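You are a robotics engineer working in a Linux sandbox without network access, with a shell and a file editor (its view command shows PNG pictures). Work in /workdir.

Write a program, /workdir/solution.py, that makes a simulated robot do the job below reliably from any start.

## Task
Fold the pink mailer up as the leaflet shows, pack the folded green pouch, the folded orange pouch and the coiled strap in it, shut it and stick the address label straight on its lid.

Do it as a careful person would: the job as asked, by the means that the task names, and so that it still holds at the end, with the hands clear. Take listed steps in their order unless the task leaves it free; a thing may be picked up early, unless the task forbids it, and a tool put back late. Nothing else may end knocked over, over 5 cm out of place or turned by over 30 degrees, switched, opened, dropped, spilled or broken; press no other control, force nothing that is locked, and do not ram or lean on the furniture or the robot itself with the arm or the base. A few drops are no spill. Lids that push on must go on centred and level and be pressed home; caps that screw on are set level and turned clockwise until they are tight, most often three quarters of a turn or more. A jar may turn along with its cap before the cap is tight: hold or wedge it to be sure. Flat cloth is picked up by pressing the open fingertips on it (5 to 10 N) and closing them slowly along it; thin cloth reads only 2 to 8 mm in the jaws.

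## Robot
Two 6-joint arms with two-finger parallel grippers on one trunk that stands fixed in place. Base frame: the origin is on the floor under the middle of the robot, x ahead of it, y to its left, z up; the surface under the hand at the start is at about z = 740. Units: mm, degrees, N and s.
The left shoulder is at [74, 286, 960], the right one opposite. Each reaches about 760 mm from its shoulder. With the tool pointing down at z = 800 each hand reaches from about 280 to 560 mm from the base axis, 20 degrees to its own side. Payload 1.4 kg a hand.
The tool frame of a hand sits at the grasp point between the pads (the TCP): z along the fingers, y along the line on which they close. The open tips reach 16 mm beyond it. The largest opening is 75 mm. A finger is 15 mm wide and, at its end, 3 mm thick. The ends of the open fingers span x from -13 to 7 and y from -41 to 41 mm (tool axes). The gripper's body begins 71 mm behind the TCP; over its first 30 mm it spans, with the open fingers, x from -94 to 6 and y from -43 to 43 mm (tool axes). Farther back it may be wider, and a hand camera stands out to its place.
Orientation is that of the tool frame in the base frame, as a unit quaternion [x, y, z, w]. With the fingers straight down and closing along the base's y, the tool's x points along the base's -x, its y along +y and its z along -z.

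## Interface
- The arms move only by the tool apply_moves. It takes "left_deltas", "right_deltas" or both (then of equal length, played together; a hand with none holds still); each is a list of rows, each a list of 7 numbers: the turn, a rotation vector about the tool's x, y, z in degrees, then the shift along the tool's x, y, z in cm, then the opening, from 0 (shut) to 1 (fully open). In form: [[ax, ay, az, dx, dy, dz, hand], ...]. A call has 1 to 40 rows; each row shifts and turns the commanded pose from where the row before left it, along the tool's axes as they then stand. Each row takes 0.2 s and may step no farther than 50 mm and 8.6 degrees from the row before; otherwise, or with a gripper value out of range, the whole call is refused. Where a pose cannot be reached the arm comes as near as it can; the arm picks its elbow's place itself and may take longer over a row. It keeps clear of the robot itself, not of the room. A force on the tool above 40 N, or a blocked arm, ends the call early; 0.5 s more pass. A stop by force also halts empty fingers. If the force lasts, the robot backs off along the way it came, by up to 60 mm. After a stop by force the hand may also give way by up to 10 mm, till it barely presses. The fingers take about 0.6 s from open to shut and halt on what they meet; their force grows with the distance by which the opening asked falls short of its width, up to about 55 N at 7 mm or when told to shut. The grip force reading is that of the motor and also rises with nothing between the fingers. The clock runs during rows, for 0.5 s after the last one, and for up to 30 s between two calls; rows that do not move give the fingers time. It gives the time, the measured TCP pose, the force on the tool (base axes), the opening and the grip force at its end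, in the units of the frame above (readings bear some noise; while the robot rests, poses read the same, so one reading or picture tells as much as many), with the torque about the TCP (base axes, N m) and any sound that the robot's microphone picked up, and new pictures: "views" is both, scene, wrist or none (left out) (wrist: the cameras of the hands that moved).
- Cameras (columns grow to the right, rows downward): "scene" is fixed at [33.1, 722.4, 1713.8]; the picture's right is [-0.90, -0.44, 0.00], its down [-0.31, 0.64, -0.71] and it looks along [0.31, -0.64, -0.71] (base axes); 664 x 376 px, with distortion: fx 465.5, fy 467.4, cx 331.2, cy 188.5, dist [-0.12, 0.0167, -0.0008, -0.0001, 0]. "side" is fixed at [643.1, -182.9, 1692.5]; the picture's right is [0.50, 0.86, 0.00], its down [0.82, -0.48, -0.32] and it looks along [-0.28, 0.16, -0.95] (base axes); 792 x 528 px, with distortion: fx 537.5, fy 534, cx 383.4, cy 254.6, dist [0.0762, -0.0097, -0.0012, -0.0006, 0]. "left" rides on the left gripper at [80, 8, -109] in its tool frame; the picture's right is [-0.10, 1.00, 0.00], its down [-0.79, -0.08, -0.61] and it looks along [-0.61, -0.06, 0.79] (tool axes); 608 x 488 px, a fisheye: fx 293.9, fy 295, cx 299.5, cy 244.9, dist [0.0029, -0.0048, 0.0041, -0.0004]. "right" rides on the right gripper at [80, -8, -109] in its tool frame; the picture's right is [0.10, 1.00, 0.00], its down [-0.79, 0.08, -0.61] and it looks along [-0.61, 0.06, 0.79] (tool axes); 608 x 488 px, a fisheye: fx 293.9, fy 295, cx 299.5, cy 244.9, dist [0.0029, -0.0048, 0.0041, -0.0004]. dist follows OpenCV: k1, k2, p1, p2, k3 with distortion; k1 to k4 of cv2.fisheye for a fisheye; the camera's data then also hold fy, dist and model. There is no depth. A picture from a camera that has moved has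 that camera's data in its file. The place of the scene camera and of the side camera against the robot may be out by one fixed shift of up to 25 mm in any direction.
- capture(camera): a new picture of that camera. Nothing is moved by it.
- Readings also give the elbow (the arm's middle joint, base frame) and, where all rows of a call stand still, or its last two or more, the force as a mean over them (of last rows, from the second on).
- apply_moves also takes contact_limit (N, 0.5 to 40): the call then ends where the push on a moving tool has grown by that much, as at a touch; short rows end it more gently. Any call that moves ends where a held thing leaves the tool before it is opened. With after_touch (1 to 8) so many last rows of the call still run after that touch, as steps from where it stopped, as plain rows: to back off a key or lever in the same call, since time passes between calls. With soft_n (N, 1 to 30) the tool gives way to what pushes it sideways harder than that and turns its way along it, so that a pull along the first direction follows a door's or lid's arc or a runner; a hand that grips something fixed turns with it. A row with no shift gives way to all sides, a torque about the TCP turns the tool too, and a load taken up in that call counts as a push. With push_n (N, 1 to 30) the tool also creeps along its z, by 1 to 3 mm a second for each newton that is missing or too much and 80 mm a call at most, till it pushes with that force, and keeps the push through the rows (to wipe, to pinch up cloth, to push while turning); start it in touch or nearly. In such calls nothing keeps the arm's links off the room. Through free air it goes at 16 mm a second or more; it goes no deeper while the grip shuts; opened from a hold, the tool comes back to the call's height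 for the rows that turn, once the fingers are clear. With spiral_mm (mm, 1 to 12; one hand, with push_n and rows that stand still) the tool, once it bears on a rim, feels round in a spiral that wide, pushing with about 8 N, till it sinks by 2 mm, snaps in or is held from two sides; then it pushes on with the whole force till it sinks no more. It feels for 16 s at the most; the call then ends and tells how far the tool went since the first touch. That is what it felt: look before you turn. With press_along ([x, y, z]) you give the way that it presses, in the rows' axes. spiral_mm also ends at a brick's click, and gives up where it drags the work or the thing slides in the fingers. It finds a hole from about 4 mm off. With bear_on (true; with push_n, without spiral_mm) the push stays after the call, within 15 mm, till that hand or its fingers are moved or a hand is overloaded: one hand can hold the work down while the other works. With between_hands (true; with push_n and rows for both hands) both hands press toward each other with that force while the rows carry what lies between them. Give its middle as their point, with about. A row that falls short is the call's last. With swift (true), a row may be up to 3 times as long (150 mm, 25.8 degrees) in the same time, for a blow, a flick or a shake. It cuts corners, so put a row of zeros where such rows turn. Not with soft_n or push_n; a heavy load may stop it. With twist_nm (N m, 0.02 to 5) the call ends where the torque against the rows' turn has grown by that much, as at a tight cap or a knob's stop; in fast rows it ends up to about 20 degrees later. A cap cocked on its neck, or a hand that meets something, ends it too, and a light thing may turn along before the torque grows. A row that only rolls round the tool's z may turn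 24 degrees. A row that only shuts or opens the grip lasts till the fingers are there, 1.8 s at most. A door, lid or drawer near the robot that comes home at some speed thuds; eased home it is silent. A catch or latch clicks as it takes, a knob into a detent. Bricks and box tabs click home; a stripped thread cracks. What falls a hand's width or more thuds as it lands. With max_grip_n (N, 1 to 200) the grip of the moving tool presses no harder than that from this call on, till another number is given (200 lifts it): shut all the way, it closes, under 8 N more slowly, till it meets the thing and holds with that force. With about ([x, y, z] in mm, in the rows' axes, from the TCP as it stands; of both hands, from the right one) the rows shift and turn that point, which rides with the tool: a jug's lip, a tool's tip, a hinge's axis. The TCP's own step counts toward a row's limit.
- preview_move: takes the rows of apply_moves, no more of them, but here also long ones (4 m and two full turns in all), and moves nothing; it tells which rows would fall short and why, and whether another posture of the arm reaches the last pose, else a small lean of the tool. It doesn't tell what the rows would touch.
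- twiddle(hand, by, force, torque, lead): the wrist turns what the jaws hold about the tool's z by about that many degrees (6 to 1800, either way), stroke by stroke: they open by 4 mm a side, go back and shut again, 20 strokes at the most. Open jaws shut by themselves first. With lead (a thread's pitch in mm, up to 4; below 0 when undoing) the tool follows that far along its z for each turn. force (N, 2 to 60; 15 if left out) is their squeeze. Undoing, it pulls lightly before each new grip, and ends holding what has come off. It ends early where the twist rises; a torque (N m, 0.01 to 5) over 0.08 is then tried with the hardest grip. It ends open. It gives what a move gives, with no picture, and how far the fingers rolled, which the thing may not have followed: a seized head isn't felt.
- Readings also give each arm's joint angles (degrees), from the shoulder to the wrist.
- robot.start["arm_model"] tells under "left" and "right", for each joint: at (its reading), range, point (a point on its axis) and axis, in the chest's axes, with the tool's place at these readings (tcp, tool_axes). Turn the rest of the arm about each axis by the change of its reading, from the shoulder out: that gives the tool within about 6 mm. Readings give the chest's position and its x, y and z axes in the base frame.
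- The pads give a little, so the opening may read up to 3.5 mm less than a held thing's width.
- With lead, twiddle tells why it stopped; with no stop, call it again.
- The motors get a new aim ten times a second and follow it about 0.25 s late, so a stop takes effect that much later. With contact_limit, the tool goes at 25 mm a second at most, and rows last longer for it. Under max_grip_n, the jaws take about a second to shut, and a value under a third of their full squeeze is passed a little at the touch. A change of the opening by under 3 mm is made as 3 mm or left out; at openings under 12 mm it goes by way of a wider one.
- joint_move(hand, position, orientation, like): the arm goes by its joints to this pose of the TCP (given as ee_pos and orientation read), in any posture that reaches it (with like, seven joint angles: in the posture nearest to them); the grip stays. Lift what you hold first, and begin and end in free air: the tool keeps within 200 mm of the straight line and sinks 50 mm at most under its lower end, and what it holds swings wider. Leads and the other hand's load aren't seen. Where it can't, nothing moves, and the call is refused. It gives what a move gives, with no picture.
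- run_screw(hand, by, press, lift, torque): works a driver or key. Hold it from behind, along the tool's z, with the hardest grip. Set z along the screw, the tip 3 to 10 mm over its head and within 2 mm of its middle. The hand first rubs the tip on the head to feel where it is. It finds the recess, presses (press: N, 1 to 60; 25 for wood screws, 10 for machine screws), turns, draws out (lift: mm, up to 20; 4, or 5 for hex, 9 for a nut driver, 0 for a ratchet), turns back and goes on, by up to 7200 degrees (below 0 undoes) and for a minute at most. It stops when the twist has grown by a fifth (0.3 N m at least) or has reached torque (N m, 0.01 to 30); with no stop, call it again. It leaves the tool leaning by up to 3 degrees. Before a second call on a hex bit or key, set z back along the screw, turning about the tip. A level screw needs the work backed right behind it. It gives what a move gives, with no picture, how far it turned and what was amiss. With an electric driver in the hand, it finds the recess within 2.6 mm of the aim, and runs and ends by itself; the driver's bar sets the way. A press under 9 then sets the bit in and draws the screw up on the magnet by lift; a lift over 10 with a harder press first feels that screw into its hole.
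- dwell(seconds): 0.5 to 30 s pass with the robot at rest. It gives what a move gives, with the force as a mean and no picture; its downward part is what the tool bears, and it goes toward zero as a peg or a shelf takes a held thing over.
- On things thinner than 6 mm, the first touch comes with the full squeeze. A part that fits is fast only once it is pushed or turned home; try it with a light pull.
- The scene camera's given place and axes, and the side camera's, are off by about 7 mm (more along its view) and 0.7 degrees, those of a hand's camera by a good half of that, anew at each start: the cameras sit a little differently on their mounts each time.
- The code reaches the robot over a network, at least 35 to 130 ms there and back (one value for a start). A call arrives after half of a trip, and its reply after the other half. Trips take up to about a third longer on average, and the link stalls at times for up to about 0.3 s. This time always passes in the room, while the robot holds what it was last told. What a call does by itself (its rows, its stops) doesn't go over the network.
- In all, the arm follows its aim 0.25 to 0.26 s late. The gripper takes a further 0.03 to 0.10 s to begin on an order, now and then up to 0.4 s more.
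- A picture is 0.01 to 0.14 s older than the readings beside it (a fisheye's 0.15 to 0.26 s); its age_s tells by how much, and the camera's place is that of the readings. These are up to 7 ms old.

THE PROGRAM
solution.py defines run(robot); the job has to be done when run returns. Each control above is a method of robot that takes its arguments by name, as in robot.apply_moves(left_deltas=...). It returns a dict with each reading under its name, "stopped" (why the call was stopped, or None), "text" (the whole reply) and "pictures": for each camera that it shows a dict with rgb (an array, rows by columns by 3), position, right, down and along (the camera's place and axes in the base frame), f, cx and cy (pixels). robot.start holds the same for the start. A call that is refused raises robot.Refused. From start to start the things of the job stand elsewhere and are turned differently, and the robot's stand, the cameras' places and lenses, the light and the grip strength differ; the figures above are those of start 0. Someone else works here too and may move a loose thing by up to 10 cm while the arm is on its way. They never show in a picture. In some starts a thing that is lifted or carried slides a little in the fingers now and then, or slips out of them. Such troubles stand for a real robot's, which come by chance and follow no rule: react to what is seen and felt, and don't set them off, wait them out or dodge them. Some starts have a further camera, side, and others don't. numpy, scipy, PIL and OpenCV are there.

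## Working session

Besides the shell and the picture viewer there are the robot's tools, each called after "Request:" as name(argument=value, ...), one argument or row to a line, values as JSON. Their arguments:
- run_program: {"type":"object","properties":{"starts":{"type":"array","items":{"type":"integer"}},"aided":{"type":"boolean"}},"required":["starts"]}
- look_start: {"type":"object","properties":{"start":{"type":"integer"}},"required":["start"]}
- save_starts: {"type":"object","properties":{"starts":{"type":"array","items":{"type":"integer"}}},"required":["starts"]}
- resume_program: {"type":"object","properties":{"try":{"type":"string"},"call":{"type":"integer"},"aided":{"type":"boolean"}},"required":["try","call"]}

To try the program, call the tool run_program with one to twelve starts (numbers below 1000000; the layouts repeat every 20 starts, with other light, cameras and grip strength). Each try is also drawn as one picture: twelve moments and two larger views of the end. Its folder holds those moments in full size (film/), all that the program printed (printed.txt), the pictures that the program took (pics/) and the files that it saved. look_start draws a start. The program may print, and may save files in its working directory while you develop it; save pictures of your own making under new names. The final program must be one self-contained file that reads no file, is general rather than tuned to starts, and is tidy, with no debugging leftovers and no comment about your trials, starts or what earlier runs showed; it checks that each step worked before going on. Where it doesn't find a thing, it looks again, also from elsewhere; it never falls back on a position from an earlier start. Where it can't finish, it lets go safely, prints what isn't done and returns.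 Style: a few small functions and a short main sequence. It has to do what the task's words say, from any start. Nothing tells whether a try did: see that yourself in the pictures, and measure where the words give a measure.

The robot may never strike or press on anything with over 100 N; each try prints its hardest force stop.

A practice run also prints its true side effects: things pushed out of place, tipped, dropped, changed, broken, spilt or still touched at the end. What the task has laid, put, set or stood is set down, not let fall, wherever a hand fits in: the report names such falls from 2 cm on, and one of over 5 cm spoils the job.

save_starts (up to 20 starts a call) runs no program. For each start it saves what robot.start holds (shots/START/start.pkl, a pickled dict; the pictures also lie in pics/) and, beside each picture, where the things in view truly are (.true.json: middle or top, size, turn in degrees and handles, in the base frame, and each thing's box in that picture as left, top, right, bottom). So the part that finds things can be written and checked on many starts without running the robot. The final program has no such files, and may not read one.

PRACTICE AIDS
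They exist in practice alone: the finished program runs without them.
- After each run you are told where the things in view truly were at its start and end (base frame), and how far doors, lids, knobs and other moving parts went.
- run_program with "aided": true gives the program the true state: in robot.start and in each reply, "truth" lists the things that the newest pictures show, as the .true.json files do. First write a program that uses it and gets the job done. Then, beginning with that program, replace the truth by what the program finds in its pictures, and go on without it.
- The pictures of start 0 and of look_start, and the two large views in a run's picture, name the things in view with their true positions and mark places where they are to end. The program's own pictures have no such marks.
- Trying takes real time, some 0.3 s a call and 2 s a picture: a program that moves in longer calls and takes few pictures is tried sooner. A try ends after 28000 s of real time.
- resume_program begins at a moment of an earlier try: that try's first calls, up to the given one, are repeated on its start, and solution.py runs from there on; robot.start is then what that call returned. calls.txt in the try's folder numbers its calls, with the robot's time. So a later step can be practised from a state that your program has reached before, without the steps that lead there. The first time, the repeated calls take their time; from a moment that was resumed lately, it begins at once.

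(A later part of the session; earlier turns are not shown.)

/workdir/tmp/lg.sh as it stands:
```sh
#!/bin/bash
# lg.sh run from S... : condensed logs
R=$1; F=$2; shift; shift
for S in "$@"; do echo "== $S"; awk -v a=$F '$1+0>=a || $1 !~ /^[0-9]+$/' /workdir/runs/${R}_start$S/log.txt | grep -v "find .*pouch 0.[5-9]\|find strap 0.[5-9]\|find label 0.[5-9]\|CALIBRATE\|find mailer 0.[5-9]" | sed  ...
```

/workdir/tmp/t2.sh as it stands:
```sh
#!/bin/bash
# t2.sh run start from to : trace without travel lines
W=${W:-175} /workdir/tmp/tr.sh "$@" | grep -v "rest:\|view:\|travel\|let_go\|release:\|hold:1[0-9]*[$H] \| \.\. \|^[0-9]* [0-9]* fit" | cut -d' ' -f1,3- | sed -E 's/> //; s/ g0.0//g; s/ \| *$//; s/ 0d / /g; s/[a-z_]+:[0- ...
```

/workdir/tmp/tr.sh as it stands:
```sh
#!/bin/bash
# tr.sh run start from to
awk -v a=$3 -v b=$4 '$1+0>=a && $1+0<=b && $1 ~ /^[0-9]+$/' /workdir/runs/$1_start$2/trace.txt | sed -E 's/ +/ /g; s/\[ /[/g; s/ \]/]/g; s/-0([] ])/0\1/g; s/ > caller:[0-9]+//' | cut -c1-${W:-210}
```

```bash
cd /workdir && cat src/d_place.py
```

```text
# ---------------------------------------------------------------- making room

Item = namedtuple("Item", "half_size u floor")
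ITEMS = {"green pouch": Item((48, 23), -25, CARD), "orange pouch": Item((48, 23), -25, CARD + 18),
         "strap": Item((20, 20), 48, CARD)}
# Room that the card and the low hands take up in the mailer's frame, as (u0, u1, v0, v1).
FLAT_ROOM = [(-270, 270, -70, 105), (-155, 155, 105, 225), (-92, 250, 225, 298)]
FOLDING_ROOM = [(-328, 328, -185, 0), (-305, 305, 0, 50), (-295, 295, 50, 215)]
ITEM_ROOM = [(-262, 262, -140, 305)]
FEEDER = (-60, 60, -16, 102)
BLANK = np.vstack([points[::2] for points in RIMS.values()])


def outside(room, frame, points):
    """How far each point lies outside the room's rectangles; below 0 inside."""
    u, v, _ = place(inv(frame), points).T
    return np.min([np.max([u0 - u, u - u1, v0 - v, v - v1], 0) for u0, u1, v0, v1 in room], 0)


class Table:
    """A map of the table top: its near edge, what stands on it, and the spots that are free."""
    STEP, RADIUS, CENTRE = 6, 720, flat(420, -60, 0)

    def __init__(self, views, box, things):
        ticks = np.arange(-self.RADIUS, self.RADIUS + 0.1, self.STEP)
        cells = place(self.CENTRE, np.dstack([*np.meshgrid(ticks, ticks), np.zeros((len(ticks),) * 2)]))
        maps = np.array([view.plan(view.evidence(wood), self.CENTRE, self.RADIUS, self.STEP) for view in views])
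        bare = np.uint8(maps.max(0) > 0.5)
        covered = [place(box, points) for points in RIMS.values()]
        covered += [place(things[name], rim(rectangle(-a, a, -b, b), 50)) for name, ((a, b), *_) in ITEMS.items()]
        for points in covered:
            corners = [np.int32((points - cells[0, 0])[:, :2] / self.STEP + 0.5)]
            cv2.polylines(cv2.fillPoly(bare, corners, 1), corners, True, 1, 5)
        xs, front = cells[0, :, 0], place(box, BLANK)[:, 0].min()
        rise = np.convolve(maps[:, np.abs(cells[:, 0, 1] + 50) < 300].mean((0, 1)), [1, 1, 0, -1, -1], "same")
        self.edge = xs[np.argmax(rise * (np.abs(xs - front + 15) < 80))]
        solid = np.uint8((maps.min(0) < -0.5) & (bare == 0) & (xs > box[0, 3] + 100))
        solid = cv2.morphologyEx(solid, cv2.MORPH_OPEN, np.ones((5, 5)))
        self.feeder = place(things["label"], rim(rectangle(*FEEDER), 10))
        self.obstacles = np.vstack([cells[solid > cv2.erode(solid, np.ones((5, 5)))], self.feeder])
        free = cv2.erode(cv2.morphologyEx(bare, cv2.MORPH_CLOSE, np.ones((5, 5))), np.ones((19, 19)))
        self.spots = cells[(free > 0) & (xs > self.edge + 60)][::7]

    def intrusion(self, room, frame):
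        return max(0, -outside(room, frame, self.obstacles).min())


def choose_stations(job):
    """Where to raise the back wall, while the blank is long, and where to do the rest."""
    def best(room, margin, xs, wanted, y):
        return min((25 * job.table.intrusion(room, flat(x, y, -90)) + 30 * max(0, job.table.edge + margin - x) + abs(x - wanted), x, y)
                   for x in xs)

    pairs = [(best(FLAT_ROOM, 68, range(255, 406, 10), 335, y), best(FOLDING_ROOM, 95, range(385, 426, 10), 400, y))
             for y in range(-180, 61, 10)]
    job.stations = [flat(x, y, -90) for _, x, y in min(pairs, key=lambda p: p[0][0] + p[1][0] + np.interp(p[0][2], (-180, -120, 0, 60), (430, 72, 0, 36)))]


def slide_path(job):
    """Poses that take the flat blank to its station, with a detour where the straight way is blocked."""
    start, end = job.box, job.stations[0]
    routes = [[start, end]] + [[start, pose(start[:3, :3], via), pose(end[:3, :3], via), end]
                               for via in block(np.arange(260, 441, 45), np.arange(-200, 101, 50), [TABLE])]
    room = [(-225, 225, -60, 60), (-146, 146, -118, 205), (-85, 85, 205, 283)]

    def poses(route):
        return [blend(a, b, t) for a, b in zip(route, route[1:])
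                for t in np.linspace(0, 1, int(np.divide(apart(a, b), (25, 7)).max()) + 2)[1:]]

    def cost(path):
        return len(path) + sum(max(job.table.intrusion(room, T) - 3, 0) + max(job.table.edge + 70 - T[0, 3], 0) for T in path)

    return [start] + min(map(poses, routes), key=cost)


def hold_way(job, s, spot, box, out, z, force=(0, 0, 0)):
    """Shut fingertips at a notch of the blank's rim, leaning as far as the arm needs to get there."""
    point = place(box, (*spot, z)) + out
    radial = (point - job.arms[s].points[0]) * (1, 1, 0)
    along = lean(12) @ flat(0, 0, -90)[:3, :3].T * (1, s, 1) + unit(radial) * np.interp(np.linalg.norm(radial), (420, 580, 660), (0, 0.5, 0.9))
    R = aim(along, np.array([-0.2, -s, 0]))
    T = pose(R, point - R @ TIP)
    return Way(T, 0, wrench(T, np.array(force, float)))


def slide_blank(job):
    """Set a fingertip in each of two opposite notches and slide the blank along its path as far as they can."""
    path = slide_path(job)

    def stretch(spots):
        for k, box in enumerate(path):
            tips = {s: place(box, (*spot, 0)) for s, spot in spots.items()}
            near_feeder = min(np.linalg.norm(job.table.feeder - tip, axis=1).min() for tip in tips.values()) < 40
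            if near_feeder or tips[LEFT][1] - tips[RIGHT][1] < 125 or not all(
                    job.arms[s].reaches(hold_way(job, s, spots[s], box, 0, 0)) for s in spots):
                return k
        return len(path)

    notches = (((104, 120), (-104, 120)), ((0, -111), (86, 226)), ((0, -111), (-86, 226)))
    spots = max(({RIGHT: a, LEFT: b} for pair in notches for a, b in (pair, pair[::-1])), key=stretch)
    path = path[:stretch(spots)]
    if len(path) < 2:
        raise Trouble("no hold on the blank is within reach")

    def both(*steps):
        def way(s, box, out, z, press=0, squeeze=0, before=None):
            inward = box[:3, :3] @ unit([*np.subtract(spots[-s], spots[s]), 0])
            drift = np.zeros(3) if before is None else place(box, (*spots[s], 0)) - place(before, (*spots[s], 0))
            force = squeeze * inward - press * Z + (0.4 * press + 1) * drift / (np.linalg.norm(drift) + 2)
            return hold_way(job, s, spots[s], box, -out * inward, z, force)
        return {s: [way(s, *step) for step in steps] for s in spots}

    for s, (way,) in both((path[0], 14, 90)).items():
        job.travel(s, way)
    job.move(both((path[0], 14, 15)))
    job.move(both((path[0], 14, 0), (path[0], 14, 0, 9), (path[0], 0, 0, 7, 4.5),
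                  *[(box, 0, 0, 7, 3, before) for before, box in zip(path, path[1:])]), 50, 15)
    job.box = path[-1]
    job.catch_up(RIGHT, LEFT)
    job.move(both((job.box, 0, 0, 7, 3), (job.box, 4, 0, 2), (job.box, 12, 6), (job.box, 14, 90)), 80)
    job.rest(LEFT)
    job.look(RIGHT)


def at_station(job, station):
    distance, angle = apart(job.box, station)
    dx, dy = job.box[:2, 3] - station[:2, 3]
    return distance < 18 and angle < 5 and dx > -10 and dy < 11


# ---------------------------------------------------------------- the things to pack

Grip = namedtuple("Grip", "lean offset tilt opening")


def item_way(job, frame, grip, z, gap):
    """The hand over an item whose u points toward the camera; z counts from where it grips."""
    R = rot(X, grip.tilt)
    height = 4 + 7 * abs(polar(grip.lean)[1]) + gap / 2 * abs(polar(grip.tilt)[1])
    return job.way(RIGHT, (grip.offset + 4 - grip.lean / 4.5, 0, height + z), R @ lean(grip.lean), R @ OUT, gap, frame=frame)


def choose_grip(job, name, packable):
    """The easiest grip within reach, as a frame on the item and how the hand sits in it; None if there is none."""
    round_item = name == "strap"
    options = block(range(0, 360, 20 if round_item else 180), (0,) if round_item else (0, 12, -12, 24, -24),
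                    (14, 22, 6) if packable else (14, 22, 4, 32, 40, 47, -6, -16), (0,) if round_item else (10, 22) if packable else (10, 22, 30),
                    (0,) if packable else (0, 6, -6), (75, 62))
    others = [([(-a, a, -b, b)], job.things[other]) for other, ((a, b), *_) in ITEMS.items() if other != name]
    toward = job.arms[RIGHT].points[0] - job.things[name][:3, 3]

    def cost(option):
        heading, skew, leaning, offset, tilt, opening = option
        facing = unit(toward[:2]) @ polar(yaw_of(job.things[name]) + heading + 30)
        return abs(skew) / 12 + abs(leaning - 14) / 12 + offset / 15 + abs(tilt) / 5 + (75 - opening) / 10 - facing / 2

    for elbow, (heading, skew, *grip) in block((33,) if packable else (33, 0), sorted(options, key=cost)):
        frame, grip = job.things[name] @ flat(0, 0, heading + skew, 0), Grip(*grip)
        tips = place(frame, block(grip.offset + np.array([-18, 8]), np.array([-1, 1]) * (grip.opening / 2 + 3), [0]))
        if (all(outside(room, other, tips).min() > 3 for room, other in others)
                and all(job.arms[RIGHT].reaches(item_way(job, frame, grip, z, grip.opening), 5, elbow) for z in (0, 70))):
            return frame, grip
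    return None


def pick(job, name, packable):
    """Look at an item from close above, grip it, and return its frame and the grip."""
    for _ in range(4):
        choice = choose_grip(job, name, packable)
        if choice is None:
            raise Trouble(f"no grip on the {name} is within reach")
        frame, grip = choice
        job.travel(RIGHT, item_way(job, frame, grip, 75, grip.opening), max_grip_n=200)
        score, seen = find_exactly(name, [job.view(RIGHT)], job.things[name], 130)
        if score < 0.4:
            job.go(RIGHT, raised(job.arms[RIGHT].goal, 80))
            locate(job, name)
            continue
        before, job.things[name] = job.things[name], seen
        turn = 0 if name == "strap" else (yaw_of(inv(before) @ seen) + 90) % 180 - 90
        frame = pose(rot(Z, turn) @ frame[:3, :3], seen[:3, 3])
        if apart(before, seen)[0] < 25 and abs(turn) < 12 and job.arms[RIGHT].reaches(item_way(job, frame, grip, 0, 75), 2, 0):
            job.go(RIGHT, *[item_way(job, frame, grip, z, grip.opening) for z in (40, 20)])
            job.go(RIGHT, item_way(job, frame, grip, 0, grip.opening), speed=60)
            width = 2 * ITEMS[name].half_size[1]
            job.go(RIGHT, *[item_way(job, frame, grip, 0, width)._replace(gap=0)] * 6, max_grip_n=20)
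            if holds(job, name):
                return frame, grip
            job.go(RIGHT, *[item_way(job, frame, grip, z, grip.opening) for z in (0, 0, 0, 75)], max_grip_n=200)
    raise Trouble(f"could not grip the {name}")


def holds(job, name):
    return -14 < job.gap(RIGHT) - 2 * ITEMS[name].half_size[1] < 8


def carried(job, name, frame, grip, z):
    return item_way(job, frame, grip, z, 2 * ITEMS[name].half_size[1])._replace(gap=0)


def item_clearance(job, points):
    """How far points are from all that the mailer and the hands will sweep."""
    if "tray" in job.done:
        return outside([(-120, 190, -90, 120)], job.box, points)
    return np.min([outside(ITEM_ROOM, frame, points) for frame in (*slide_path(job)[::2], *job.stations)], 0)


def well_placed(job, name):
    a, b = ITEMS[name].half_size
    corners = place(job.things[name], block((-a, a), (-b, b), [0]))
    return item_clearance(job, corners).min() > 0 and choose_grip(job, name, True) is not None


def swivel(job, name):
    """Push one end of a far pouch away, so that its other end swings round within reach."""
    thing = job.things[name]
    away = unit((thing[:3, 3] - job.arms[RIGHT].points[0]) * (1, 1, 0))
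    signs, R = np.sign(away @ thing[:3, :2]), aim(1.3 * away - Z, np.cross(away, Z))

    def at(angle, z):
        point = place(thing, (*signs * ((-25, 0) + 63 * polar(angle) + 25 * polar(angle - 90)), z))
        return Way(pose(R, point - R @ TIP), 0, NO_LOAD)

    job.travel(RIGHT, at(-18, 70))
    job.go(RIGHT, *[at(angle, 8) for angle in (-18, 0, 16, 32, 50)], at(25, 10), at(10, 80), speed=60)
    job.things[name] = thing @ hinge(-25 * signs[0] * X, Z, 48 * signs.prod())


def set_aside(job, name):
    """Carry an item low over the table to a free spot from which it can be packed."""
    if name != "strap" and choose_grip(job, name, False) is None:
        swivel(job, name)
    frame, grip = pick(job, name, False)
    shoulder, spots = job.arms[RIGHT].points[0], job.table.spots
    reach = np.linalg.norm((spots - shoulder)[:, :2], axis=1)
    room = np.min([np.linalg.norm(spots - job.things[other][:3, 3], axis=1) for other in ITEMS if other != name], 0)
    costs = 10 * np.maximum(58 - item_clearance(job, spots), 0) + np.linalg.norm(spots - frame[:3, 3], axis=1) / 4 + np.maximum(reach - 460, 0)
    usable = (room > 105) & (reach < 590) & (spots[:, 1] < job.box[1, 3])
    targets = (flat(*spot[:2], np.degrees(np.arctan2(*(shoulder - spot)[1::-1])) + turn)
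               for spot in spots[usable][np.argsort(costs[usable])] for turn in (30, 60))
    target = next((T for T in targets if all(job.arms[RIGHT].reaches(item_way(job, T, g, z, 75), 10)
                                             for g in (grip, Grip(22, 10, 0, 75)) for z in (0, 70))), frame)
    job.go(RIGHT, carried(job, name, frame, grip, 26), speed=80)
    if holds(job, name):
        job.travel(RIGHT, carried(job, name, target, grip, 26))
        job.things[name] = target
    if holds(job, name):
        job.go(RIGHT, carried(job, name, target, grip, 1), speed=60)
    low = job.arms[RIGHT].goal._replace(gap=grip.opening)
    job.go(RIGHT, low, low, low, raised(low, 80), max_grip_n=200)
    score, seen = find_exactly(name, [job.view(RIGHT)], job.things[name], 130)
    job.things[name] = seen
    if score < 0.4:
        job.go(RIGHT, raised(low, 160))
        locate(job, name)


def make_room(job):
    """Move the items out of the way and slide the blank to where both hands can work on it."""
    choose_stations(job)
    for name in sorted(ITEMS, key=lambda name: job.things[name][1, 3]):
        until(job, f"set the {name} aside", lambda: well_placed(job, name), set_aside, name)
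    job.go(RIGHT, raised(job.arms[RIGHT].goal, max(0, 140 - job.tip(RIGHT)[2])))
    job.look(RIGHT)
    until(job, "slide the blank", lambda: at_station(job, job.stations[0]), slide_blank, tries=5)
    calibrate(job)
    job.views = []
    job.rest(RIGHT)


def pack_item(job, name):
    """Set an item down in the tray, with the jaws across it and the hand clear of the lid."""
    if choose_grip(job, name, True) is None:
        set_aside(job, name)
    frame, grip = pick(job, name, True)
    item, tilted = ITEMS[name], grip._replace(tilt=16)

    def over(z, u=item.u):
        v = np.interp(item.floor + z, (3, 23, 50, 85), (11, 8, -3, -8))
        return carried(job, name, job.box @ flat(u, v, 0, item.floor), tilted, z)

    top = 88 - item.floor
    job.go(RIGHT, carried(job, name, frame, grip, 26), speed=80)
    if holds(job, name):
        job.travel(RIGHT, over(top, 185))
    if holds(job, name):
        job.go(RIGHT, over(top))
    if holds(job, name):
        job.go(RIGHT, over(50 - item.floor), over(20), speed=80)
        job.go(RIGHT, over(0), speed=40)
        job.go(RIGHT, *[over(z)._replace(gap=job.gap(RIGHT) + 9) for z in (0, 0, 0, 0, 20, 50 - item.floor)], speed=60)
    else:
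        job.go(RIGHT, raised(job.arms[RIGHT].goal, max(0, 100 - job.tip(RIGHT)[2])))
    job.travel(RIGHT, over(top + 10, item.u + 10)._replace(gap=66), max_grip_n=200)
    score, seen = find_exactly(name, [job.view(RIGHT)], job.box @ flat(item.u, 0, 0, item.floor), 90)
    inside = score > 0.25 and outside([(-70, 70, -36, 36)], job.box, seen[None, :3, 3])[0] < 0
    job.look(RIGHT)
    if inside:
        job.things[name] = seen
        job.done.add(name)
    else:
        locate(job, name)
```

```bash
cd /workdir && W=230 bash tmp/t2.sh 086 5 107 165 | head -60
```

```text
107 look (416,-112,19) err(-17,-8,-3)
107 SLIDE_BLANK
110 slide_blank:1084 | r [4 -125 17] e[0 0 2] F[1 0 0] | l [-88 239 16] e[2 -1 1] F[0 1 1]
111 slide_blank:1085 | r [-142 -13 4] e[41 -54 4] 4d F[2 -3 6] | l [120 156 4] e[-45 103 4] 17d F[-4 4 10] | box=(395, -111, -37, 0)
112 slide_blank:1085 | r [-158 47 5] e[24 6 5] 5d F[1 -2 4] | l [149 56 3] e[-16 2 3] 3d F[-3 7 10] | box=(383, -126, -59, 0)
113 catch_up:764 | r [-13 -90 4] e[-13 21 4] 5d F[1 1 6] | l [-83 211 3] e[3 -15 3] 3d F[-4 -5 10] | box=(382, -126, -59, 0)
114 catch_up:764 | r [-13 -92 4] e[-13 19 4] 5d F[2 2 5] | l [-83 212 3] e[3 -14 3] 2d F[-5 -4 11]
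115 catch_up:764 | r [-13 -94 4] e[-13 17 4] 4d F[0 3 7] | l [-82 215 3] e[4 -11 3] 2d F[-3 -4 11] | box=(382, -127, -60, 0)
116 catch_up:764 | r [-13 -95 3] e[-13 16 3] 4d F[-2 5 9] | l [-83 219 4] e[3 -7 4] 1d F[-2 -5 8]
117 slide_blank:1089 | r [5 -124 87] e[1 0 -3] F[-1 0 0] | l [-90 236 87] e[-1 -3 -3] 1d F[0 -2 0]
121 fit 76 0.49 (361,-124,-66)
123 look (369,-140,-62) err(5,-18,-2)
123 SLIDE_BLANK
126 slide_blank:1084 | r [120 121 20] e[2 1 5] F[2 1 1] | l [-117 120 19] e[1 0 4] F[0 1 1]
127 slide_blank:1085 | r [107 65 -1] e[-7 27 -1] 6d F[0 6 6] | l [-115 117 1] e[-45 -17 1] 10d F[-17 -3 17] | box=(344, -114, -69, 0)
128 catch_up:764 | r [90 131 -1] e[-14 11 -1] 4d F[-3 5 7] | l [-78 126 8] e[26 6 8] 6d F[0 0 0] | box=(347, -124, -76, 0)
129 catch_up:764 | r [92 126 -2] e[-12 6 -2] 3d F[-4 5 7] | l [-75 128 5] e[29 8 5] 6d F[1 0 3] | box=(344, -122, -77, 0)
130 catch_up:764 | r [95 123 -2] e[-9 3 -2] 2d F[-4 5 7] | l [-77 129 5] e[27 9 5] 6d F[2 1 4] | box=(342, -120, -78, 0)
131 catch_up:764 | r [98 119 -2] e[-6 -1 -2] 1d F[-5 5 6] | l [-79 129 5] e[25 9 5] 6d F[2 -1 4] | box=(339, -117, -79, 0)
132 slide_blank:1089 | r [118 117 86] e[0 -3 -4] 1d F[0 -2 -1] | l [-117 116 86] e[1 -4 -4] 1d F[0 0 -1] | box=(337, -108, -78, 0)
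136 look (324,-119,-81) err(8,-15,-3)
136 SLIDE_BLANK
139 slide_blank:1084 | r [119 122 18] e[1 2 3] F[0 0 0] | l [-117 119 18] e[1 -1 3] F[1 1 1]
140 slide_blank:1085 | r [118 117 -1] e[-7 4 -1] 1d F[-2 1 8] | l [-113 116 1] e[-32 -29 1] 9d F[-10 -7 17]
141 catch_up:764 | r [98 123 -1] e[-6 3 -1] 1d F[-3 2 8] | l [-129 88 1] e[-25 -32 1] 8d F[-8 -9 14]
142 catch_up:764 | r [98 122 -1] e[-6 2 -1] 1d F[-4 3 6] | l [-71 147 19] e[33 27 19] 10d F[-1 -1 1] | box=(343, -112, -81, 0)
143 catch_up:764 | r [99 122 -1] e[-5 2 -1] 1d F[-5 3 6] | l [-78 139 5] e[26 19 5] 7d F[-1 1 2]
144 catch_up:764 | r [100 121 -1] e[-4 1 -1] 1d F[-3 -1 7] | l [-79 139 5] e[25 19 5] 7d F[-1 0 3] | box=(343, -111, -81, 0)
145 slide_blank:1089 | r [118 118 86] e[0 -2 -4] 1d F[-2 2 0] | l [-117 117 86] e[1 -3 -4] F[0 0 -1] | box=(336, -107, -79, 0)
149 look (322,-118,-81) err(8,-15,-2)
149 SLIDE_BLANK
152 slide_blank:1084 | r [118 121 19] e[0 1 4] F[1 -3 1] | l [-119 120 19] e[-1 0 4] F[-1 -2 0]
153 slide_blank:1085 | r [120 118 -1] e[-5 3 -1] F[-1 3 7] | l [-108 119 1] e[-28 -27 1] 8d F[-11 -7 15]
154 catch_up:764 | r [99 122 -1] e[-5 2 -1] 1d F[-1 2 6] | l [-91 129 5] e[13 9 5] 4d F[-4 -6 7] | box=(344, -111, -83, 0)
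155 catch_up:764 | r [100 121 -1] e[-4 1 -1] 1d F[-2 2 8] | l [-84 134 5] e[20 14 5] 5d F[-1 1 3]
156 catch_up:764 | r [100 121 -1] e[-4 1 -1] F[-3 -1 7] | l [-85 134 4] e[19 14 4] 5d F[-2 -3 5]
157 catch_up:764 | r [100 121 -1] e[-4 1 -1] F[-5 2 7] | l [-87 134 4] e[17 14 4] 5d F[0 1 5]
158 slide_blank:1089 | r [117 118 86] e[-1 -2 -4] 1d F[0 -2 -2] | l [-118 118 86] e[0 -2 -4] F[-1 -1 -1] | box=(339, -108, -81, 0)
162 look (326,-119,-84) err(8,-15,-3)
162 SLIDE_BLANK
165 slide_blank:1084 | r [117 123 17] e[-1 3 2] 1d F[1 1 1] | l [-118 120 18] e[0 0 3] 1d F[-1 0 0]
```

```bash
cd /workdir && W=190 bash tmp/lg.sh 086 100 7 8 17
```

```text
== 7
108 130 look (364,87,-69) err(-16,-4,2)
108 130 SLIDE_BLANK -> (341,30,-89) err(-13,-6,2)
121 152 SLIDE_BLANK -> (335,10,-89) err(-13,-6,2)
171 214 solve [0.4 1.9 0.7 1.1 1.1 0.6 0.7 0.5 1.4 0.6 0.4]
172 217 CURL_SIDE 1 -> (335,12,-89) err(-14,-7,2) Rinn=15
183 240 CURL_SIDE -1 -> (336,9,-89) err(-11,-5,2) Rinn=12 Linn=13
193 261 LIFT_BACK -> (336,20,-83) err(-16,-7,2) back=34 Rinn=15
213 303 BEND_BACK -> (337,19,-83) err(-14,-5,2) back=90 Rbe=-15 Linn=14 Lbe=-25[-17]
232 344 SHOVE -> (393,19,-90) err(-15,-6,2) back=78 Lfe=0 Lbe=-25
240 357 LIFT_FRONT -> (406,16,-93) err(-13,-5,2) front=36 back=74 Rinn=17 Rbe=-16[-13] Lbe=-20
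258 390 BEND_FRONT -> (410,19,-95) err(-13,-6,2) front=68 Rinn=15 Rfe=-50[-7] Lfe=-5 Lbe=-16
276 425 BEND_FRONT -> (411,21,-95) err(-14,-6,2) front=87 Rfe=-20[-32] Lfe=-3[-32] Lbe=-13
294 460 FOLD_EARS 1 -> (408,20,-95) err(-13,-8,2) Rfe=-26[-32] Rbe=-12 Lfe=-6[-32]
316 503 look (408,20,-95) err(-13,-9,2) front=80 back=72 Rinn=17 Rfe=86 Rbe=86 Lfe=-11[-32]
316 503 FOLD_EARS -1 -> (411,20,-95) err(-14,-6,2) front=84 Rinn=16 Rfe=85 Rbe=85 Lfe=-28[-32]
338 547 look (410,18,-95) err(-11,-6,2) back=69 Lfe=86 Lbe=86
338 547 ROLL_SIDE -1
338 547 PROP_SIDE -1 -> (410,18,-95) err(-11,-8,2) Lout=40 Ltop=2 Linn=13
357 588 TROUBLE the finger did not get behind the lid
363 594 .. let_go:831 ['stopped in row 2 (left hand): the force on the tool passed its limit at 40 N']
373 607 END cpu 13 (410,18,-95) err(-11,-9,3)

== 8
102 130 look (269,80,-107) err(3,-1,-1)
102 130 SLIDE_BLANK -> (287,-47,-95) err(4,-3,-1)
116 152 SLIDE_BLANK -> (297,-73,-89) err(4,-4,-1)
167 216 solve [0.5 0.5 1.5 0.8 0.7 0.6 0.7 0.9 0.8 0.7 0.7]
168 220 CURL_SIDE 1 -> (297,-71,-89) err(4,-5,-1) Rinn=10
179 242 CURL_SIDE -1 -> (296,-71,-89) err(5,-5,-1) Rinn=11 Linn=10
189 265 LIFT_BACK -> (301,-62,-83) err(4,-6,-1) back=35 Rinn=10
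209 307 BEND_BACK -> (301,-63,-83) err(3,-5,-1) back=89 Rinn=11 Rbe=-14 Lbe=-25[-17]
227 349 SHOVE -> (385,-61,-91) err(7,-5,-2) back=76 Rbe=-15 Lfe=0 Lbe=-25
235 362 LIFT_FRONT -> (393,-61,-92) err(8,-5,-1) front=46 Linn=11 Lbe=-20
253 396 BEND_FRONT -> (393,-60,-92) err(7,-5,-1) front=92 Rfe=-50[-15] Lfe=-18 Lbe=-14
270 429 FOLD_EARS 1 -> (393,-61,-92) err(8,-5,-1) front=86 Rfe=-2[-15] Rbe=-9 Lfe=-14
292 474 look (393,-60,-92) err(7,-5,-1) front=79 back=71 Rinn=10 Rfe=86 Rbe=86 Lfe=-13
292 474 FOLD_EARS -1 -> (393,-58,-92) err(5,-5,-1) front=80 Rinn=11 Lfe=-2[-15] Lbe=-9
314 518 look (392,-62,-92) err(9,-6,-1) back=70 Lfe=86 Lbe=86
314 518 ROLL_SIDE -1
314 518 PROP_SIDE -1 -> (391,-60,-92) err(7,-7,-1) front=83 Rinn=10 Lout=39 Ltop=6 Linn=11[15] Lbe=86
348 588 SEAT_SIDE -1
353 598 .. seat_side:1688 ['heard: click, click']
361 609 look (395,-62,-92) err(7,-5,-1) front=89 back=90 Rfe=89 Rbe=86
361 609 ROLL_SIDE 1
361 609 PROP_SIDE 1 -> (392,-71,-93) err(16,-9,-2) back=92 Rout=43 Rinn=8[11]
392 670 SEAT_SIDE 1 -> (402,-52,-88) err(20,-8,-1) back=87 Rout=74[51] Rtop=48[12] Rinn=64[11]
400 683 ROLL_SIDE 1
407 698 SEAT_SIDE 1
411 706 .. seat_side:1692 ['stopped in row 3 (right hand): the held thing left the tool']
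417 715 fit 7 0.06 (377,-30,-94)
419 716 fit 17 0.29 (299,-188,-110)
422 718 fit 27 0.3 (278,-197,-62)
422 718 TROUBLE the mailer is not seen clearly
428 721 fit 12 0.1 (385,-67,-99)
430 722 fit 26 0.34 (321,-168,-110)
432 723 fit 29 0.32 (277,-203,-63)
439 730 END cpu 14 (402,-52,-88) err(48,192,-63) front=89 back=87 Rout=50 Rtop=48[23] Rinn=64[3] Rbe=86

== 17
109 139 look (343,20,-93) err(-13,2,1)
109 139 SLIDE_BLANK -> (335,13,-91) err(-13,3,1)
120 155 SLIDE_BLANK -> (332,9,-90) err(-13,3,1)
167 217 solve [0.7 1. 1. 1.3 0.8 0.9 0.8 0.7 1.1 0.5 0.5]
168 221 CURL_SIDE 1 -> (331,9,-90) err(-14,2,1) Rinn=8
178 244 CURL_SIDE -1 -> (332,6,-89) err(-12,3,2) Linn=14
188 266 LIFT_BACK -> (330,17,-84) err(-16,2,2) back=34
208 309 BEND_BACK -> (330,15,-84) err(-14,2,2) back=90 Rbe=-14 Linn=17 Lbe=-25[-16]
226 352 SHOVE -> (394,15,-91) err(-15,2,2) back=76 Lfe=0 Lbe=-25
233 364 LIFT_FRONT -> (399,14,-91) err(-14,3,2) front=46 Linn=16 Lbe=-20
251 400 BEND_FRONT -> (400,15,-91) err(-15,3,2) front=87 Rfe=-50[-32] Linn=17 Lfe=-25[-32] Lbe=-15
271 439 FOLD_EARS 1 -> (399,15,-92) err(-15,2,1) front=91 back=73 Rfe=-28[-32] Rbe=-11 Lfe=-29
287 473 TROUBLE the front ear is stuck
299 488 look (407,23,-85) err(-15,2,2) front=107 Rfe=-4[7] Rbe=86 Lfe=-45[-31] Lbe=-15
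299 488 FOLD_EARS 1 -> (407,24,-85) err(-16,2,2) front=105
315 517 look (409,28,-83) err(-17,1,2) front=100 Rfe=86
315 517 DRAG -> (399,1,-89) err(-16,2,2) front=101 Rbe=86[82] Lfe=-43[-31] Lbe=-15
325 530 FOLD_EARS -1 -> (402,0,-88) err(-15,5,3) front=95 back=74 Lfe=-31 Lbe=-10
347 575 look (400,-1,-89) err(-14,3,2) back=71 Lfe=86 Lbe=86
347 575 ROLL_SIDE -1
347 575 PROP_SIDE -1 -> (401,0,-89) err(-15,4,2) front=94 back=70 Rfe=85[89] Lout=40 Ltop=3 Linn=14
379 645 .. raise_side:1660 ['stopped in row 2 (left hand): the held thing left the tool']
381 648 SEAT_SIDE -1
390 665 .. seat_side:1691 ['heard: click, click']
396 674 look (406,-5,-89) err(-17,4,3) front=89 back=90 Rfe=86 Rbe=86
396 674 ROLL_SIDE 1
396 674 PROP_SIDE 1 -> (405,-8,-90) err(-16,1,2) Rout=40 Rtop=13[1] Rinn=1[12]
427 738 SEAT_SIDE 1
431 745 .. roll_side:1711>release:1286 ['left hand out of reach (row 5: the arm would meet the other arm; short by 4.0 mm and 0.0 degrees)']
438 754 look (409,16,-90) err(-11,0,2) Rout=75 Rtop=48[10] Rinn=64[12]
438 754 ROLL_SIDE 1
445 769 SEAT_SIDE 1
454 785 fit 18 0.22 (395,34,-106)
456 786 fit 30 0.32 (295,-33,-65)
458 787 fit 43 0.42 (275,-147,-62)
458 787 TROUBLE the mailer is not seen clearly
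465 791 fit 8 0.1 (367,14,-90)
467 792 fit 22 0.26 (314,-18,-65)
469 794 fit 52 0.39 (300,-121,-73)
473 797 END cpu 15 (409,16,-90) err(-22,193,-41) front=89 back=91 Rout=50 Rtop=48[14] Rinn=64[19] Rbe=86
```

```bash
cd /workdir && W=200 bash tmp/t2.sh 086 8 374 400; echo; W=200 bash tmp/t2.sh 086 17 409 438
```

```text
375 look (392,-71,-93) err(16,-9,-2) back=92 Rout=43 Rinn=8[11]
377 hold:1281 | l [-42 -13 17] e[2 3 3] F[-1 -1 1] | Linn=93.5 Lout=89.5 Ltop=85.8 Rinn=11.2
378 hold:1282 | l [-49 -18 0] e[-5 -2 -3] 1d F[0 0 22] | Rtop=1.4
380 true_up_walls:1597 | r [69 -86 35] e[-1 0 -1] F[-1 0 1] | Rtop=1
381 true_up_walls:1598 | r [70 -58 45] e[0 -1 -1] 1d F[2 -2 0] | front=90
382 true_up_walls:1599 | r [73 -97 126] e[3 -2 -6] 1d F[-1 0 -2]
384 raise_side:1654 | r [181 27 68] e[2 -1 -4] F[1 1 0] | Rout=41.2
385 raise_side:1655 | r [82 25 104] e[-1 -3 -4] 1d F[1 3 -2] | Rinn=13.2 Rtop=3.5 Rout=89.8
386 raise_side:1656 | r [100 20 62] e[2 -8 -10] 2d F[1 0 0] g16.0 | l [-45 -17 2] e[-1 -1 -1] 1d F[-1 0 23] | Rtop=2.4 Rinn=11.5 Rout=87.9 Rbe=89 Rfe=89
387 catch_up:764 | r [100 25 66] e[1 -3 -6] 1d F[1 0 0] g16.0 | Rtop=2 Rinn=12 Rout=88 Linn=94 Lout=90
388 catch_up:764 | r [99 31 72] e[0 3 0] 1d F[2 3 -2] g16.0 | Ltop=86
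389 raise_side:1660 | r [100 23 58] e[4 -5 -9] 2d F[4 1 5] g25.0 | l [-43 -17 2] e[1 -1 0] 1d F[-4 -1 23] | Rtop=3.2 Rinn=11.4 Rout=90.4 Rbe=90 Linn=93.5 Rfe=90 Lout=89.5
390 raise_side:1660 | r [100 23 57] e[8 -5 -5] 1d F[7 -2 10] g25.2 | l [-45 -16 2] e[-1 0 -1] 1d F[-1 0 23] | Rtop=7.2 Rout=90.5
391 raise_side:1660 | r [100 24 56] e[11 -4 1] 2d F[11 -7 19] g25.5 | l [-50 -16 0] e[-6 0 -3] 1d F[1 0 22] | Rtop=10.9 Rbe=92 Rfe=92
392 raise_side:1660 | r [98 47 54] e[23 19 11] 6d F[9 -4 9] g55.9 | l [-52 -11 2] e[-8 5 -1] 2d F[-2 -1 22] | Rtop=9.7 Rout=90.6 Rinn=11.3 Rbe=95 Rfe=95 Ltop=85.8 box=(414, -45, -83, 0)
392 SEAT_SIDE 1
393 seat_side:1680 | r [90 63 58] e[10 33 40] 11d F[9 -8 16] g36.9 | l [-54 -9 1] e[-10 7 -1] 3d F[-1 0 22] | Rtop=27.9 Rout=90.5 Rinn=19.2 Rbe=93 Rfe=93 box=(419, -41, -79, 0)
394 seat_side:1682 | l [-51 -6 4] e[-7 10 1] 2d F[-1 2 10] | Rtop=28.8 Rinn=18.3
395 seat_side:1692 | r [85 30 90] e[6 0 -3] 1d F[1 1 -1] g37.6 | Rinn=15.8 Rtop=17.3 Rfe=89 Rout=88.8 box=(417, -42, -80, 0)
400 look (402,-52,-88) err(20,-8,-1) back=87 Rout=74[51] Rtop=48[12] Rinn=64[11]
400 ROLL_SIDE 1

410 look (405,-8,-90) err(-16,1,2) Rout=40 Rtop=13[1] Rinn=1[12]
412 hold:1281 | l [-47 -22 7] e[-3 -6 -8] 2d F[-1 0 0] | Linn=88.7 Lout=89.5 Ltop=90.6 Rinn=11.5 Rtop=1.4
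413 hold:1282 | l [-52 -27 -2] e[-8 -11 -4] 3d F[-1 -1 25]
415 true_up_walls:1597 | r [75 -92 37] e[5 -6 0] 2d F[0 0 2] | Rout=41 Rtop=1
416 true_up_walls:1598 | r [74 -59 47] e[4 -2 0] 1d F[1 -2 0]
417 true_up_walls:1599 | r [74 -99 126] e[4 -5 -6] 2d F[2 0 -2]
419 raise_side:1654 | r [187 22 70] e[7 -6 -1] 2d F[0 1 -1] | Rout=41.4
420 raise_side:1655 | r [85 20 103] e[3 -8 -5] 2d F[1 2 0] | Rinn=16.1 Rtop=5.9 Rout=90.4
421 raise_side:1656 | r [101 20 71] e[2 -8 -1] 2d F[1 1 2] g17.0 | l [-49 -28 -1] e[-5 -12 -4] 3d F[-1 -2 27] | Rtop=7.6 Rinn=17.1 Rbe=90
422 catch_up:764 | r [104 23 67] e[5 -5 -5] 2d F[1 0 2] g16.6 | Rtop=4 Rinn=14 Linn=89 Rout=90 Lout=90 Ltop=91
423 catch_up:764 | r [104 27 69] e[5 -1 -2] 2d F[1 0 1] g16.6 | Rinn=13
424 raise_side:1660 | r [107 21 58] e[11 -7 -9] 3d F[7 1 7] g24.3 | l [-46 -26 0] e[-2 -10 -2] 3d F[-5 -1 27] | Rtop=5.7 Rinn=11.4 Rout=90.5 Linn=88.7 Lout=89.5 Rfe=90 Ltop=90.6
425 raise_side:1660 | r [108 21 56] e[16 -7 -6] 3d F[12 -4 14] g27.5 | l [-49 -27 -1] e[-5 -11 -4] 3d F[-3 -1 27] | Rtop=12.1 Rout=90.6 Rinn=11.3 Rbe=92 Rfe=93 box=(403, -23, -92, 0)
426 raise_side:1660 | r [107 22 57] e[18 -6 2] 2d F[11 -8 20] g25.0 | l [-52 -27 -2] e[-8 -11 -5] 3d F[0 0 27] | Rtop=13.6 Rout=90.7 Rbe=98 Rfe=99
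427 raise_side:1660 | r [107 45 54] e[32 17 11] 8d F[10 -5 10] g55.4 | l [-55 -24 -2] e[-11 -8 -5] 3d F[-1 -1 26] | Rtop=11.0 Rout=90.8 Rbe=101 Rfe=101 box=(415, -15, -84, 0)
427 SEAT_SIDE 1
428 seat_side:1680 | r [92 66 69] e[12 36 51] 13d F[8 -9 16] g36.8 | l [-55 -22 -1] e[-11 -6 -4] 3d F[-1 0 25] | Rtop=24.8 Rinn=19.8 Rout=90.7 Rbe=97 box=(418, -13, -82, 0)
429 seat_side:1682 | l [-52 -18 2] e[-8 -2 0] 3d F[-2 -2 15] | Rtop=25.7 Rinn=18.8 Rout=90.6
430 seat_side:1692 | r [95 27 87] e[15 -3 -6] 4d F[1 1 -1] g37.1 | Rinn=16.8 Rtop=16.7 Rout=90.4 Rfe=90 box=(415, -14, -84, 0)
438 look (409,16,-90) err(-11,0,2) Rout=75 Rtop=48[10] Rinn=64[12]
438 ROLL_SIDE 1
```

```bash
cd /workdir && W=200 bash tmp/t2.sh 086 7 351 373; ls runs/086_start7 | tail -30 | tr '\n' ' '
```

```text
352 look (410,18,-95) err(-11,-8,2) Lout=40 Ltop=2 Linn=13
354 hold:1281 | r [42 -14 15] e[-2 2 0] 1d F[2 -1 2] | Linn=14.7 Ltop=1.4 Rinn=14.2
355 hold:1282 | r [48 -19 0] e[4 -3 -2] 1d F[2 0 24]
357 true_up_walls:1591 | l [-121 121 91] e[-1 -1 -18] 2d F[0 -8 1] | back=70
357 TROUBLE the finger did not get behind the lid
373 END cpu 13 (410,18,-95) err(-11,-9,3)
v213_right.jpg v213_right.pkl v232_right.jpg v232_right.pkl v240_right.jpg v240_right.pkl v258_left.jpg v258_left.pkl v276_left.jpg v276_left.pkl v294_left.jpg v294_left.pkl v296_right.jpg v296_right.pkl v316_right.jpg v316_right.pkl v318_left.jpg v318_left.pkl v338_left.jpg v338_left.pkl v352_left.jpg v352_left.pkl v359_scene.jpg v359_scene.pkl v359_side.jpg v359_side.pkl v365_scene.jpg v365_scene.pkl v365_side.jpg v365_side.pkl 
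```

```bash
cd /workdir && for S in 0 1 2 3 11 12 8 17; do echo "== $S"; grep "raise_side:1656\|raise_side:1660\|catch_up" runs/086_start$S/trace.txt | awk '$1>330' | sed -E 's/ +/ /g; s/^ ?([0-9]+) [0-9]+ > [a-z_]+:([0-9]+)/\1 \2/' | python3 -c "
import sys,re
for l in sys.stdin:
    p=[x.strip() for x in l.split('|')]
    hands=[h for h in p[1:-1] if not re.search(r'g0\.\d|g1\.\d',h) or len(p)==3]
    hands=[h for h in p[1:-1] if abs(int(re.search(r'\[\s*(-?\d+)',h).group(1)))>65]
    if not hands: continue
    side=hands[0][0].upper()
    print(p[0],hands[0],' '.join(re.findall(side+r'(?:top|inn)=\S+',p[-1])))
"; done
```

```text
== 0
359 1656 l [-91 26 82] e[ 7 -2 10] 2d F[-2 -2 2] g16.4 Linn=22.4 Ltop=15.6
360 764 l [-93 26 80] e[ 6 -2 8] 2d F[-0 -0 4] g16.4 Linn=22 Ltop=16
361 764 l [-99 28 71] e[-1 -0 -1] 1d F[-1 -1 5] g16.6 
362 1660 l [-96 26 66] e[-0 -2 -1] 0d F[-5 -1 5] g25.0 Ltop=31.0 Linn=22.4
363 1660 l [-92 26 58] e[-1 -2 -4] 0d F[-0 1 7] g25.3 Ltop=62.5
364 1660 l [-98 26 46] e[-9 -2 -9] 2d F[ 0 -0 9] g25.3 Ltop=98.8 Linn=26.3
365 1660 l [-83 24 34] e[-8 -4 -9] 2d F[-0 -1 2] g56.3 Ltop=96.6 Linn=19.3
402 1656 r [97 25 75] e[-2 -3 3] 1d F[1 0 2] g16.6 Rtop=7.9 Rinn=17.2
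403 1660 r [96 24 68] e[ 0 -4 1] 1d F[ 3 -2 5] g25.0 Rtop=18.0 Rinn=22.8
404 1660 r [91 24 62] e[-1 -4 -0] 1d F[1 1 7] g25.3 Rtop=48.2
405 1660 r [96 23 52] e[ 6 -5 -3] 2d F[ 0 -1 8] g25.4 Rtop=90.1 Rinn=23.2
406 1660 r [80 23 38] e[ 5 -5 -5] 2d F[1 1 0] g56.0 Rtop=92.5 Rinn=18.6
== 1
331 1660 l [-92 25 69] e[ 4 -3 2] 2d F[-3 1 5] g24.8 Ltop=23.6 Linn=24.8
332 1660 l [-93 25 58] e[-1 -3 -3] 1d F[-1 2 6] g24.8 Ltop=53.7 Linn=22.6
333 1660 l [-97 26 47] e[-8 -2 -9] 2d F[2 2 6] g25.2 Ltop=98.1 Linn=24.2
334 1660 l [-83 24 35] e[-8 -4 -8] 2d F[-2 -2 2] g56.2 Ltop=94.0 Linn=18.3
373 1656 r [96 24 74] e[-3 -4 2] 1d F[ 1 -1 3] g16.6 Rtop=8.1 Rinn=18.2
374 1660 r [95 23 68] e[-1 -5 1] 1d F[4 0 4] g25.2 Rtop=18.1 Rinn=22.7
375 1660 r [90 23 61] e[-2 -5 -1] 1d F[1 3 6] g25.2 Rtop=52.0 Rinn=22.6
376 1660 r [94 23 51] e[ 5 -5 -4] 2d F[ 0 -1 10] g25.5 Rtop=92.8 Rinn=25.8
377 1660 r [81 23 38] e[ 6 -5 -5] 2d F[ 1 -1 2] g56.6 Rtop=94.5 Rinn=19.3
== 2
332 1656 l [-96 26 76] e[ 3 -2 4] 1d F[-3 -1 4] g16.7 Ltop=11.3 Linn=20.6
333 1660 l [-95 25 68] e[ 1 -3 2] 1d F[-3 0 6] g25.1 Ltop=23.7 Linn=23.4
334 1660 l [-92 24 59] e[-0 -4 -3] 1d F[-1 0 5] g25.1 Ltop=57.6 Linn=22.2
335 1660 l [-96 24 48] e[-7 -4 -7] 2d F[2 1 8] g25.5 Ltop=92.9 Linn=27.1
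336 1660 l [-83 23 36] e[-8 -5 -7] 2d F[-1 1 3] g56.2 Ltop=94.1 Linn=18.7
374 1656 r [96 26 73] e[-2 -2 2] 1d F[1 2 2] g16.7 Rtop=7.1 Rinn=22.4
375 1660 r [96 25 67] e[ 0 -3 -0] 1d F[4 2 5] g24.7 Rtop=15.3 Rinn=28.9
376 1660 r [92 25 61] e[-0 -3 -1] 1d F[0 1 5] g25.1 Rtop=45.5 Rinn=29.4
377 1660 r [94 24 50] e[ 5 -4 -5] 1d F[ 1 -0 8] g25.1 Rtop=89.5 Rinn=30.3
378 1660 r [81 24 38] e[ 6 -4 -5] 1d F[ 0 -0 2] g56.2 Rtop=87.7 Rinn=24.7
== 3
344 1656 l [-95 28 77] e[3 0 5] 1d F[-1 -1 3] g16.9 Ltop=8.5 Linn=22.2
345 1660 l [-94 28 69] e[ 2 -0 2] 1d F[-3 2 5] g25.3 Ltop=17.8 Linn=29.0
346 1660 l [-91 28 63] e[ 0 -0 1] 1d F[-2 -1 9] g25.6 Ltop=36.1 Linn=30.0
347 1660 l [-97 27 49] e[-8 -1 -6] 2d F[-1 2 7] g25.6 Ltop=88.8 Linn=28.7
348 1660 l [-82 26 38] e[-7 -2 -6] 2d F[-1 -0 2] g56.2 Ltop=88.3 Linn=22.2
385 1656 r [96 25 79] e[-3 -3 7] 1d F[ 2 -1 3] g16.8 Rtop=10.1 Rinn=20.5
386 764 r [98 26 76] e[-1 -2 4] 0d F[0 0 4] g16.9 Rtop=10 Rinn=20
387 1660 r [96 25 70] e[-0 -3 3] 0d F[3 2 5] g25.3 Rtop=21.1 Rinn=24.1
388 1660 r [92 26 63] e[ 0 -2 1] 0d F[2 0 9] g25.6 Rtop=45.4
389 1660 r [97 25 50] e[ 7 -3 -5] 2d F[-1 2 7] g25.6 Rtop=93.6 Rinn=26.5
390 1660 r [83 23 39] e[ 8 -5 -4] 2d F[2 1 0] g56.5 Rtop=92.7 Rinn=18.6
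== 11
431 1656 l [-93 26 78] e[ 6 -2 6] 1d F[-2 -1 4] g16.5 Ltop=11.2 Linn=27.7
432 764 l [-96 27 74] e[ 3 -1 2] 0d F[-1 0 3] g16.5 Ltop=11 Linn=28
433 1660 l [-93 26 69] e[ 2 -2 2] 1d F[-3 1 6] g25.0 Ltop=19.8 Linn=33.2
434 1660 l [-92 26 60] e[ 0 -2 -2] 0d F[0 2 6] g25.0 Ltop=48.6 Linn=33.8
435 1660 l [-95 24 48] e[-6 -4 -7] 2d F[0 2 6] g25.2 Ltop=90.4 Linn=34.4
436 1660 l [-82 22 37] e[-7 -6 -6] 2d F[-2 -1 2] g55.8 Ltop=87.6 Linn=26.3
474 1656 r [94 26 76] e[-5 -2 4] 1d F[ 1 -1 3] g16.5 Rtop=14.0 Rinn=19.9
475 1660 r [92 24 67] e[-4 -4 1] 1d F[2 2 4] g24.8 Rtop=29.7 Rinn=22.3
476 1660 r [91 24 59] e[-0 -4 -3] 1d F[0 2 8] g25.0 Rtop=52.9 Rinn=21.9
477 1660 r [96 22 47] e[ 6 -6 -8] 2d F[-1 2 7] g25.0 Rtop=98.4 Rinn=22.5
478 1660 r [82 23 35] e[ 7 -5 -8] 2d F[ 1 -0 1] g56.8 Rtop=95.6 Rinn=17.1
== 12
357 1656 r [96 30 76] e[-3 2 4] 1d F[ 1 -1 5] g16.8 Rtop=9.8 Rinn=20.2
358 1660 r [92 29 69] e[-4 1 2] 1d F[3 2 7] g25.2 Rtop=25.0 Rinn=24.4
359 1660 r [89 28 61] e[-2 -0 -1] 0d F[-1 2 7] g25.3 Rtop=55.5 Rinn=24.3
360 1660 r [94 27 51] e[ 5 -1 -4] 1d F[ 1 -1 10] g25.5 Rtop=90.5 Rinn=26.1
361 1660 r [80 26 38] e[ 5 -2 -5] 2d F[1 0 3] g55.9 Rtop=92.8 Rinn=19.4
== 8
343 1656 l [-93 28 78] e[6 0 6] 2d F[-2 -2 6] g16.2 Ltop=13.2 Linn=24.8
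344 764 l [-96 29 74] e[3 1 3] 1d F[-2 -1 4] g16.5 Ltop=14 Linn=26
345 1660 l [-93 28 68] e[ 3 -0 1] 1d F[-3 -1 6] g24.4 Ltop=27.5 Linn=30.7
346 1660 l [-92 28 59] e[-0 0 -3] 1d F[-1 0 8] g25.0 Ltop=53.1 Linn=31.0
347 1660 l [-96 27 46] e[-6 -1 -9] 2d F[0 0 7] g25.0 Ltop=98.5 Linn=32.5
348 1660 l [-83 25 35] e[-8 -3 -8] 2d F[-0 -2 2] g56.0 Ltop=92.5 Linn=23.3
386 1656 r [100 20 62] e[ 2 -8 -10] 2d F[ 1 0 -0] g16.0 Rtop=2.4 Rinn=11.5
387 764 r [100 25 66] e[ 1 -3 -6] 1d F[ 1 -0 -0] g16.0 Rtop=2 Rinn=12
388 764 r [99 31 72] e[0 3 0] 1d F[ 2 3 -2] g16.0 
389 1660 r [100 23 58] e[ 4 -5 -9] 2d F[4 1 5] g25.0 Rtop=3.2 Rinn=11.4
390 1660 r [100 23 57] e[ 8 -5 -5] 1d F[ 7 -2 10] g25.2 Rtop=7.2
391 1660 r [100 24 56] e[11 -4 1] 2d F[11 -7 19] g25.5 Rtop=10.9
392 1660 r [98 47 54] e[23 19 11] 6d F[ 9 -4 9] g55.9 Rtop=9.7 Rinn=11.3
== 17
376 1656 l [-95 26 76] e[ 3 -2 4] 1d F[-1 -3 5] g16.6 Ltop=9.6 Linn=27.4
377 1660 l [-92 25 68] e[ 4 -3 1] 1d F[-2 1 5] g25.0 Ltop=23.3 Linn=34.4
378 1660 l [-91 25 59] e[ 0 -3 -3] 1d F[-2 1 7] g25.3 Ltop=52.0 Linn=34.8
379 1660 l [-92 31 59] e[-3 3 3] 1d F[-1 -1 2] g25.0 Ltop=77.3 Linn=23.9
380 1660 l [-97 29 51] e[-8 1 -4] 2d F[1 0 8] g25.3 Ltop=85.2 Linn=25.0
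381 1660 l [-83 24 36] e[-8 -4 -7] 3d F[0 0 3] g56.6 Ltop=89.2 Linn=31.0
421 1656 r [101 20 71] e[ 2 -8 -1] 2d F[1 1 2] g17.0 Rtop=7.6 Rinn=17.1
422 764 r [104 23 67] e[ 5 -5 -5] 2d F[ 1 -0 2] g16.6 Rtop=4 Rinn=14
423 764 r [104 27 69] e[ 5 -1 -2] 2d F[1 0 1] g16.6 Rinn=13
424 1660 r [107 21 58] e[11 -7 -9] 3d F[7 1 7] g24.3 Rtop=5.7 Rinn=11.4
425 1660 r [108 21 56] e[16 -7 -6] 3d F[12 -4 14] g27.5 Rtop=12.1 Rinn=11.3
426 1660 r [107 22 57] e[18 -6 2] 2d F[11 -8 20] g25.0 Rtop=13.6
427 1660 r [107 45 54] e[32 17 11] 8d F[10 -5 10] g55.4 Rtop=11.0
```

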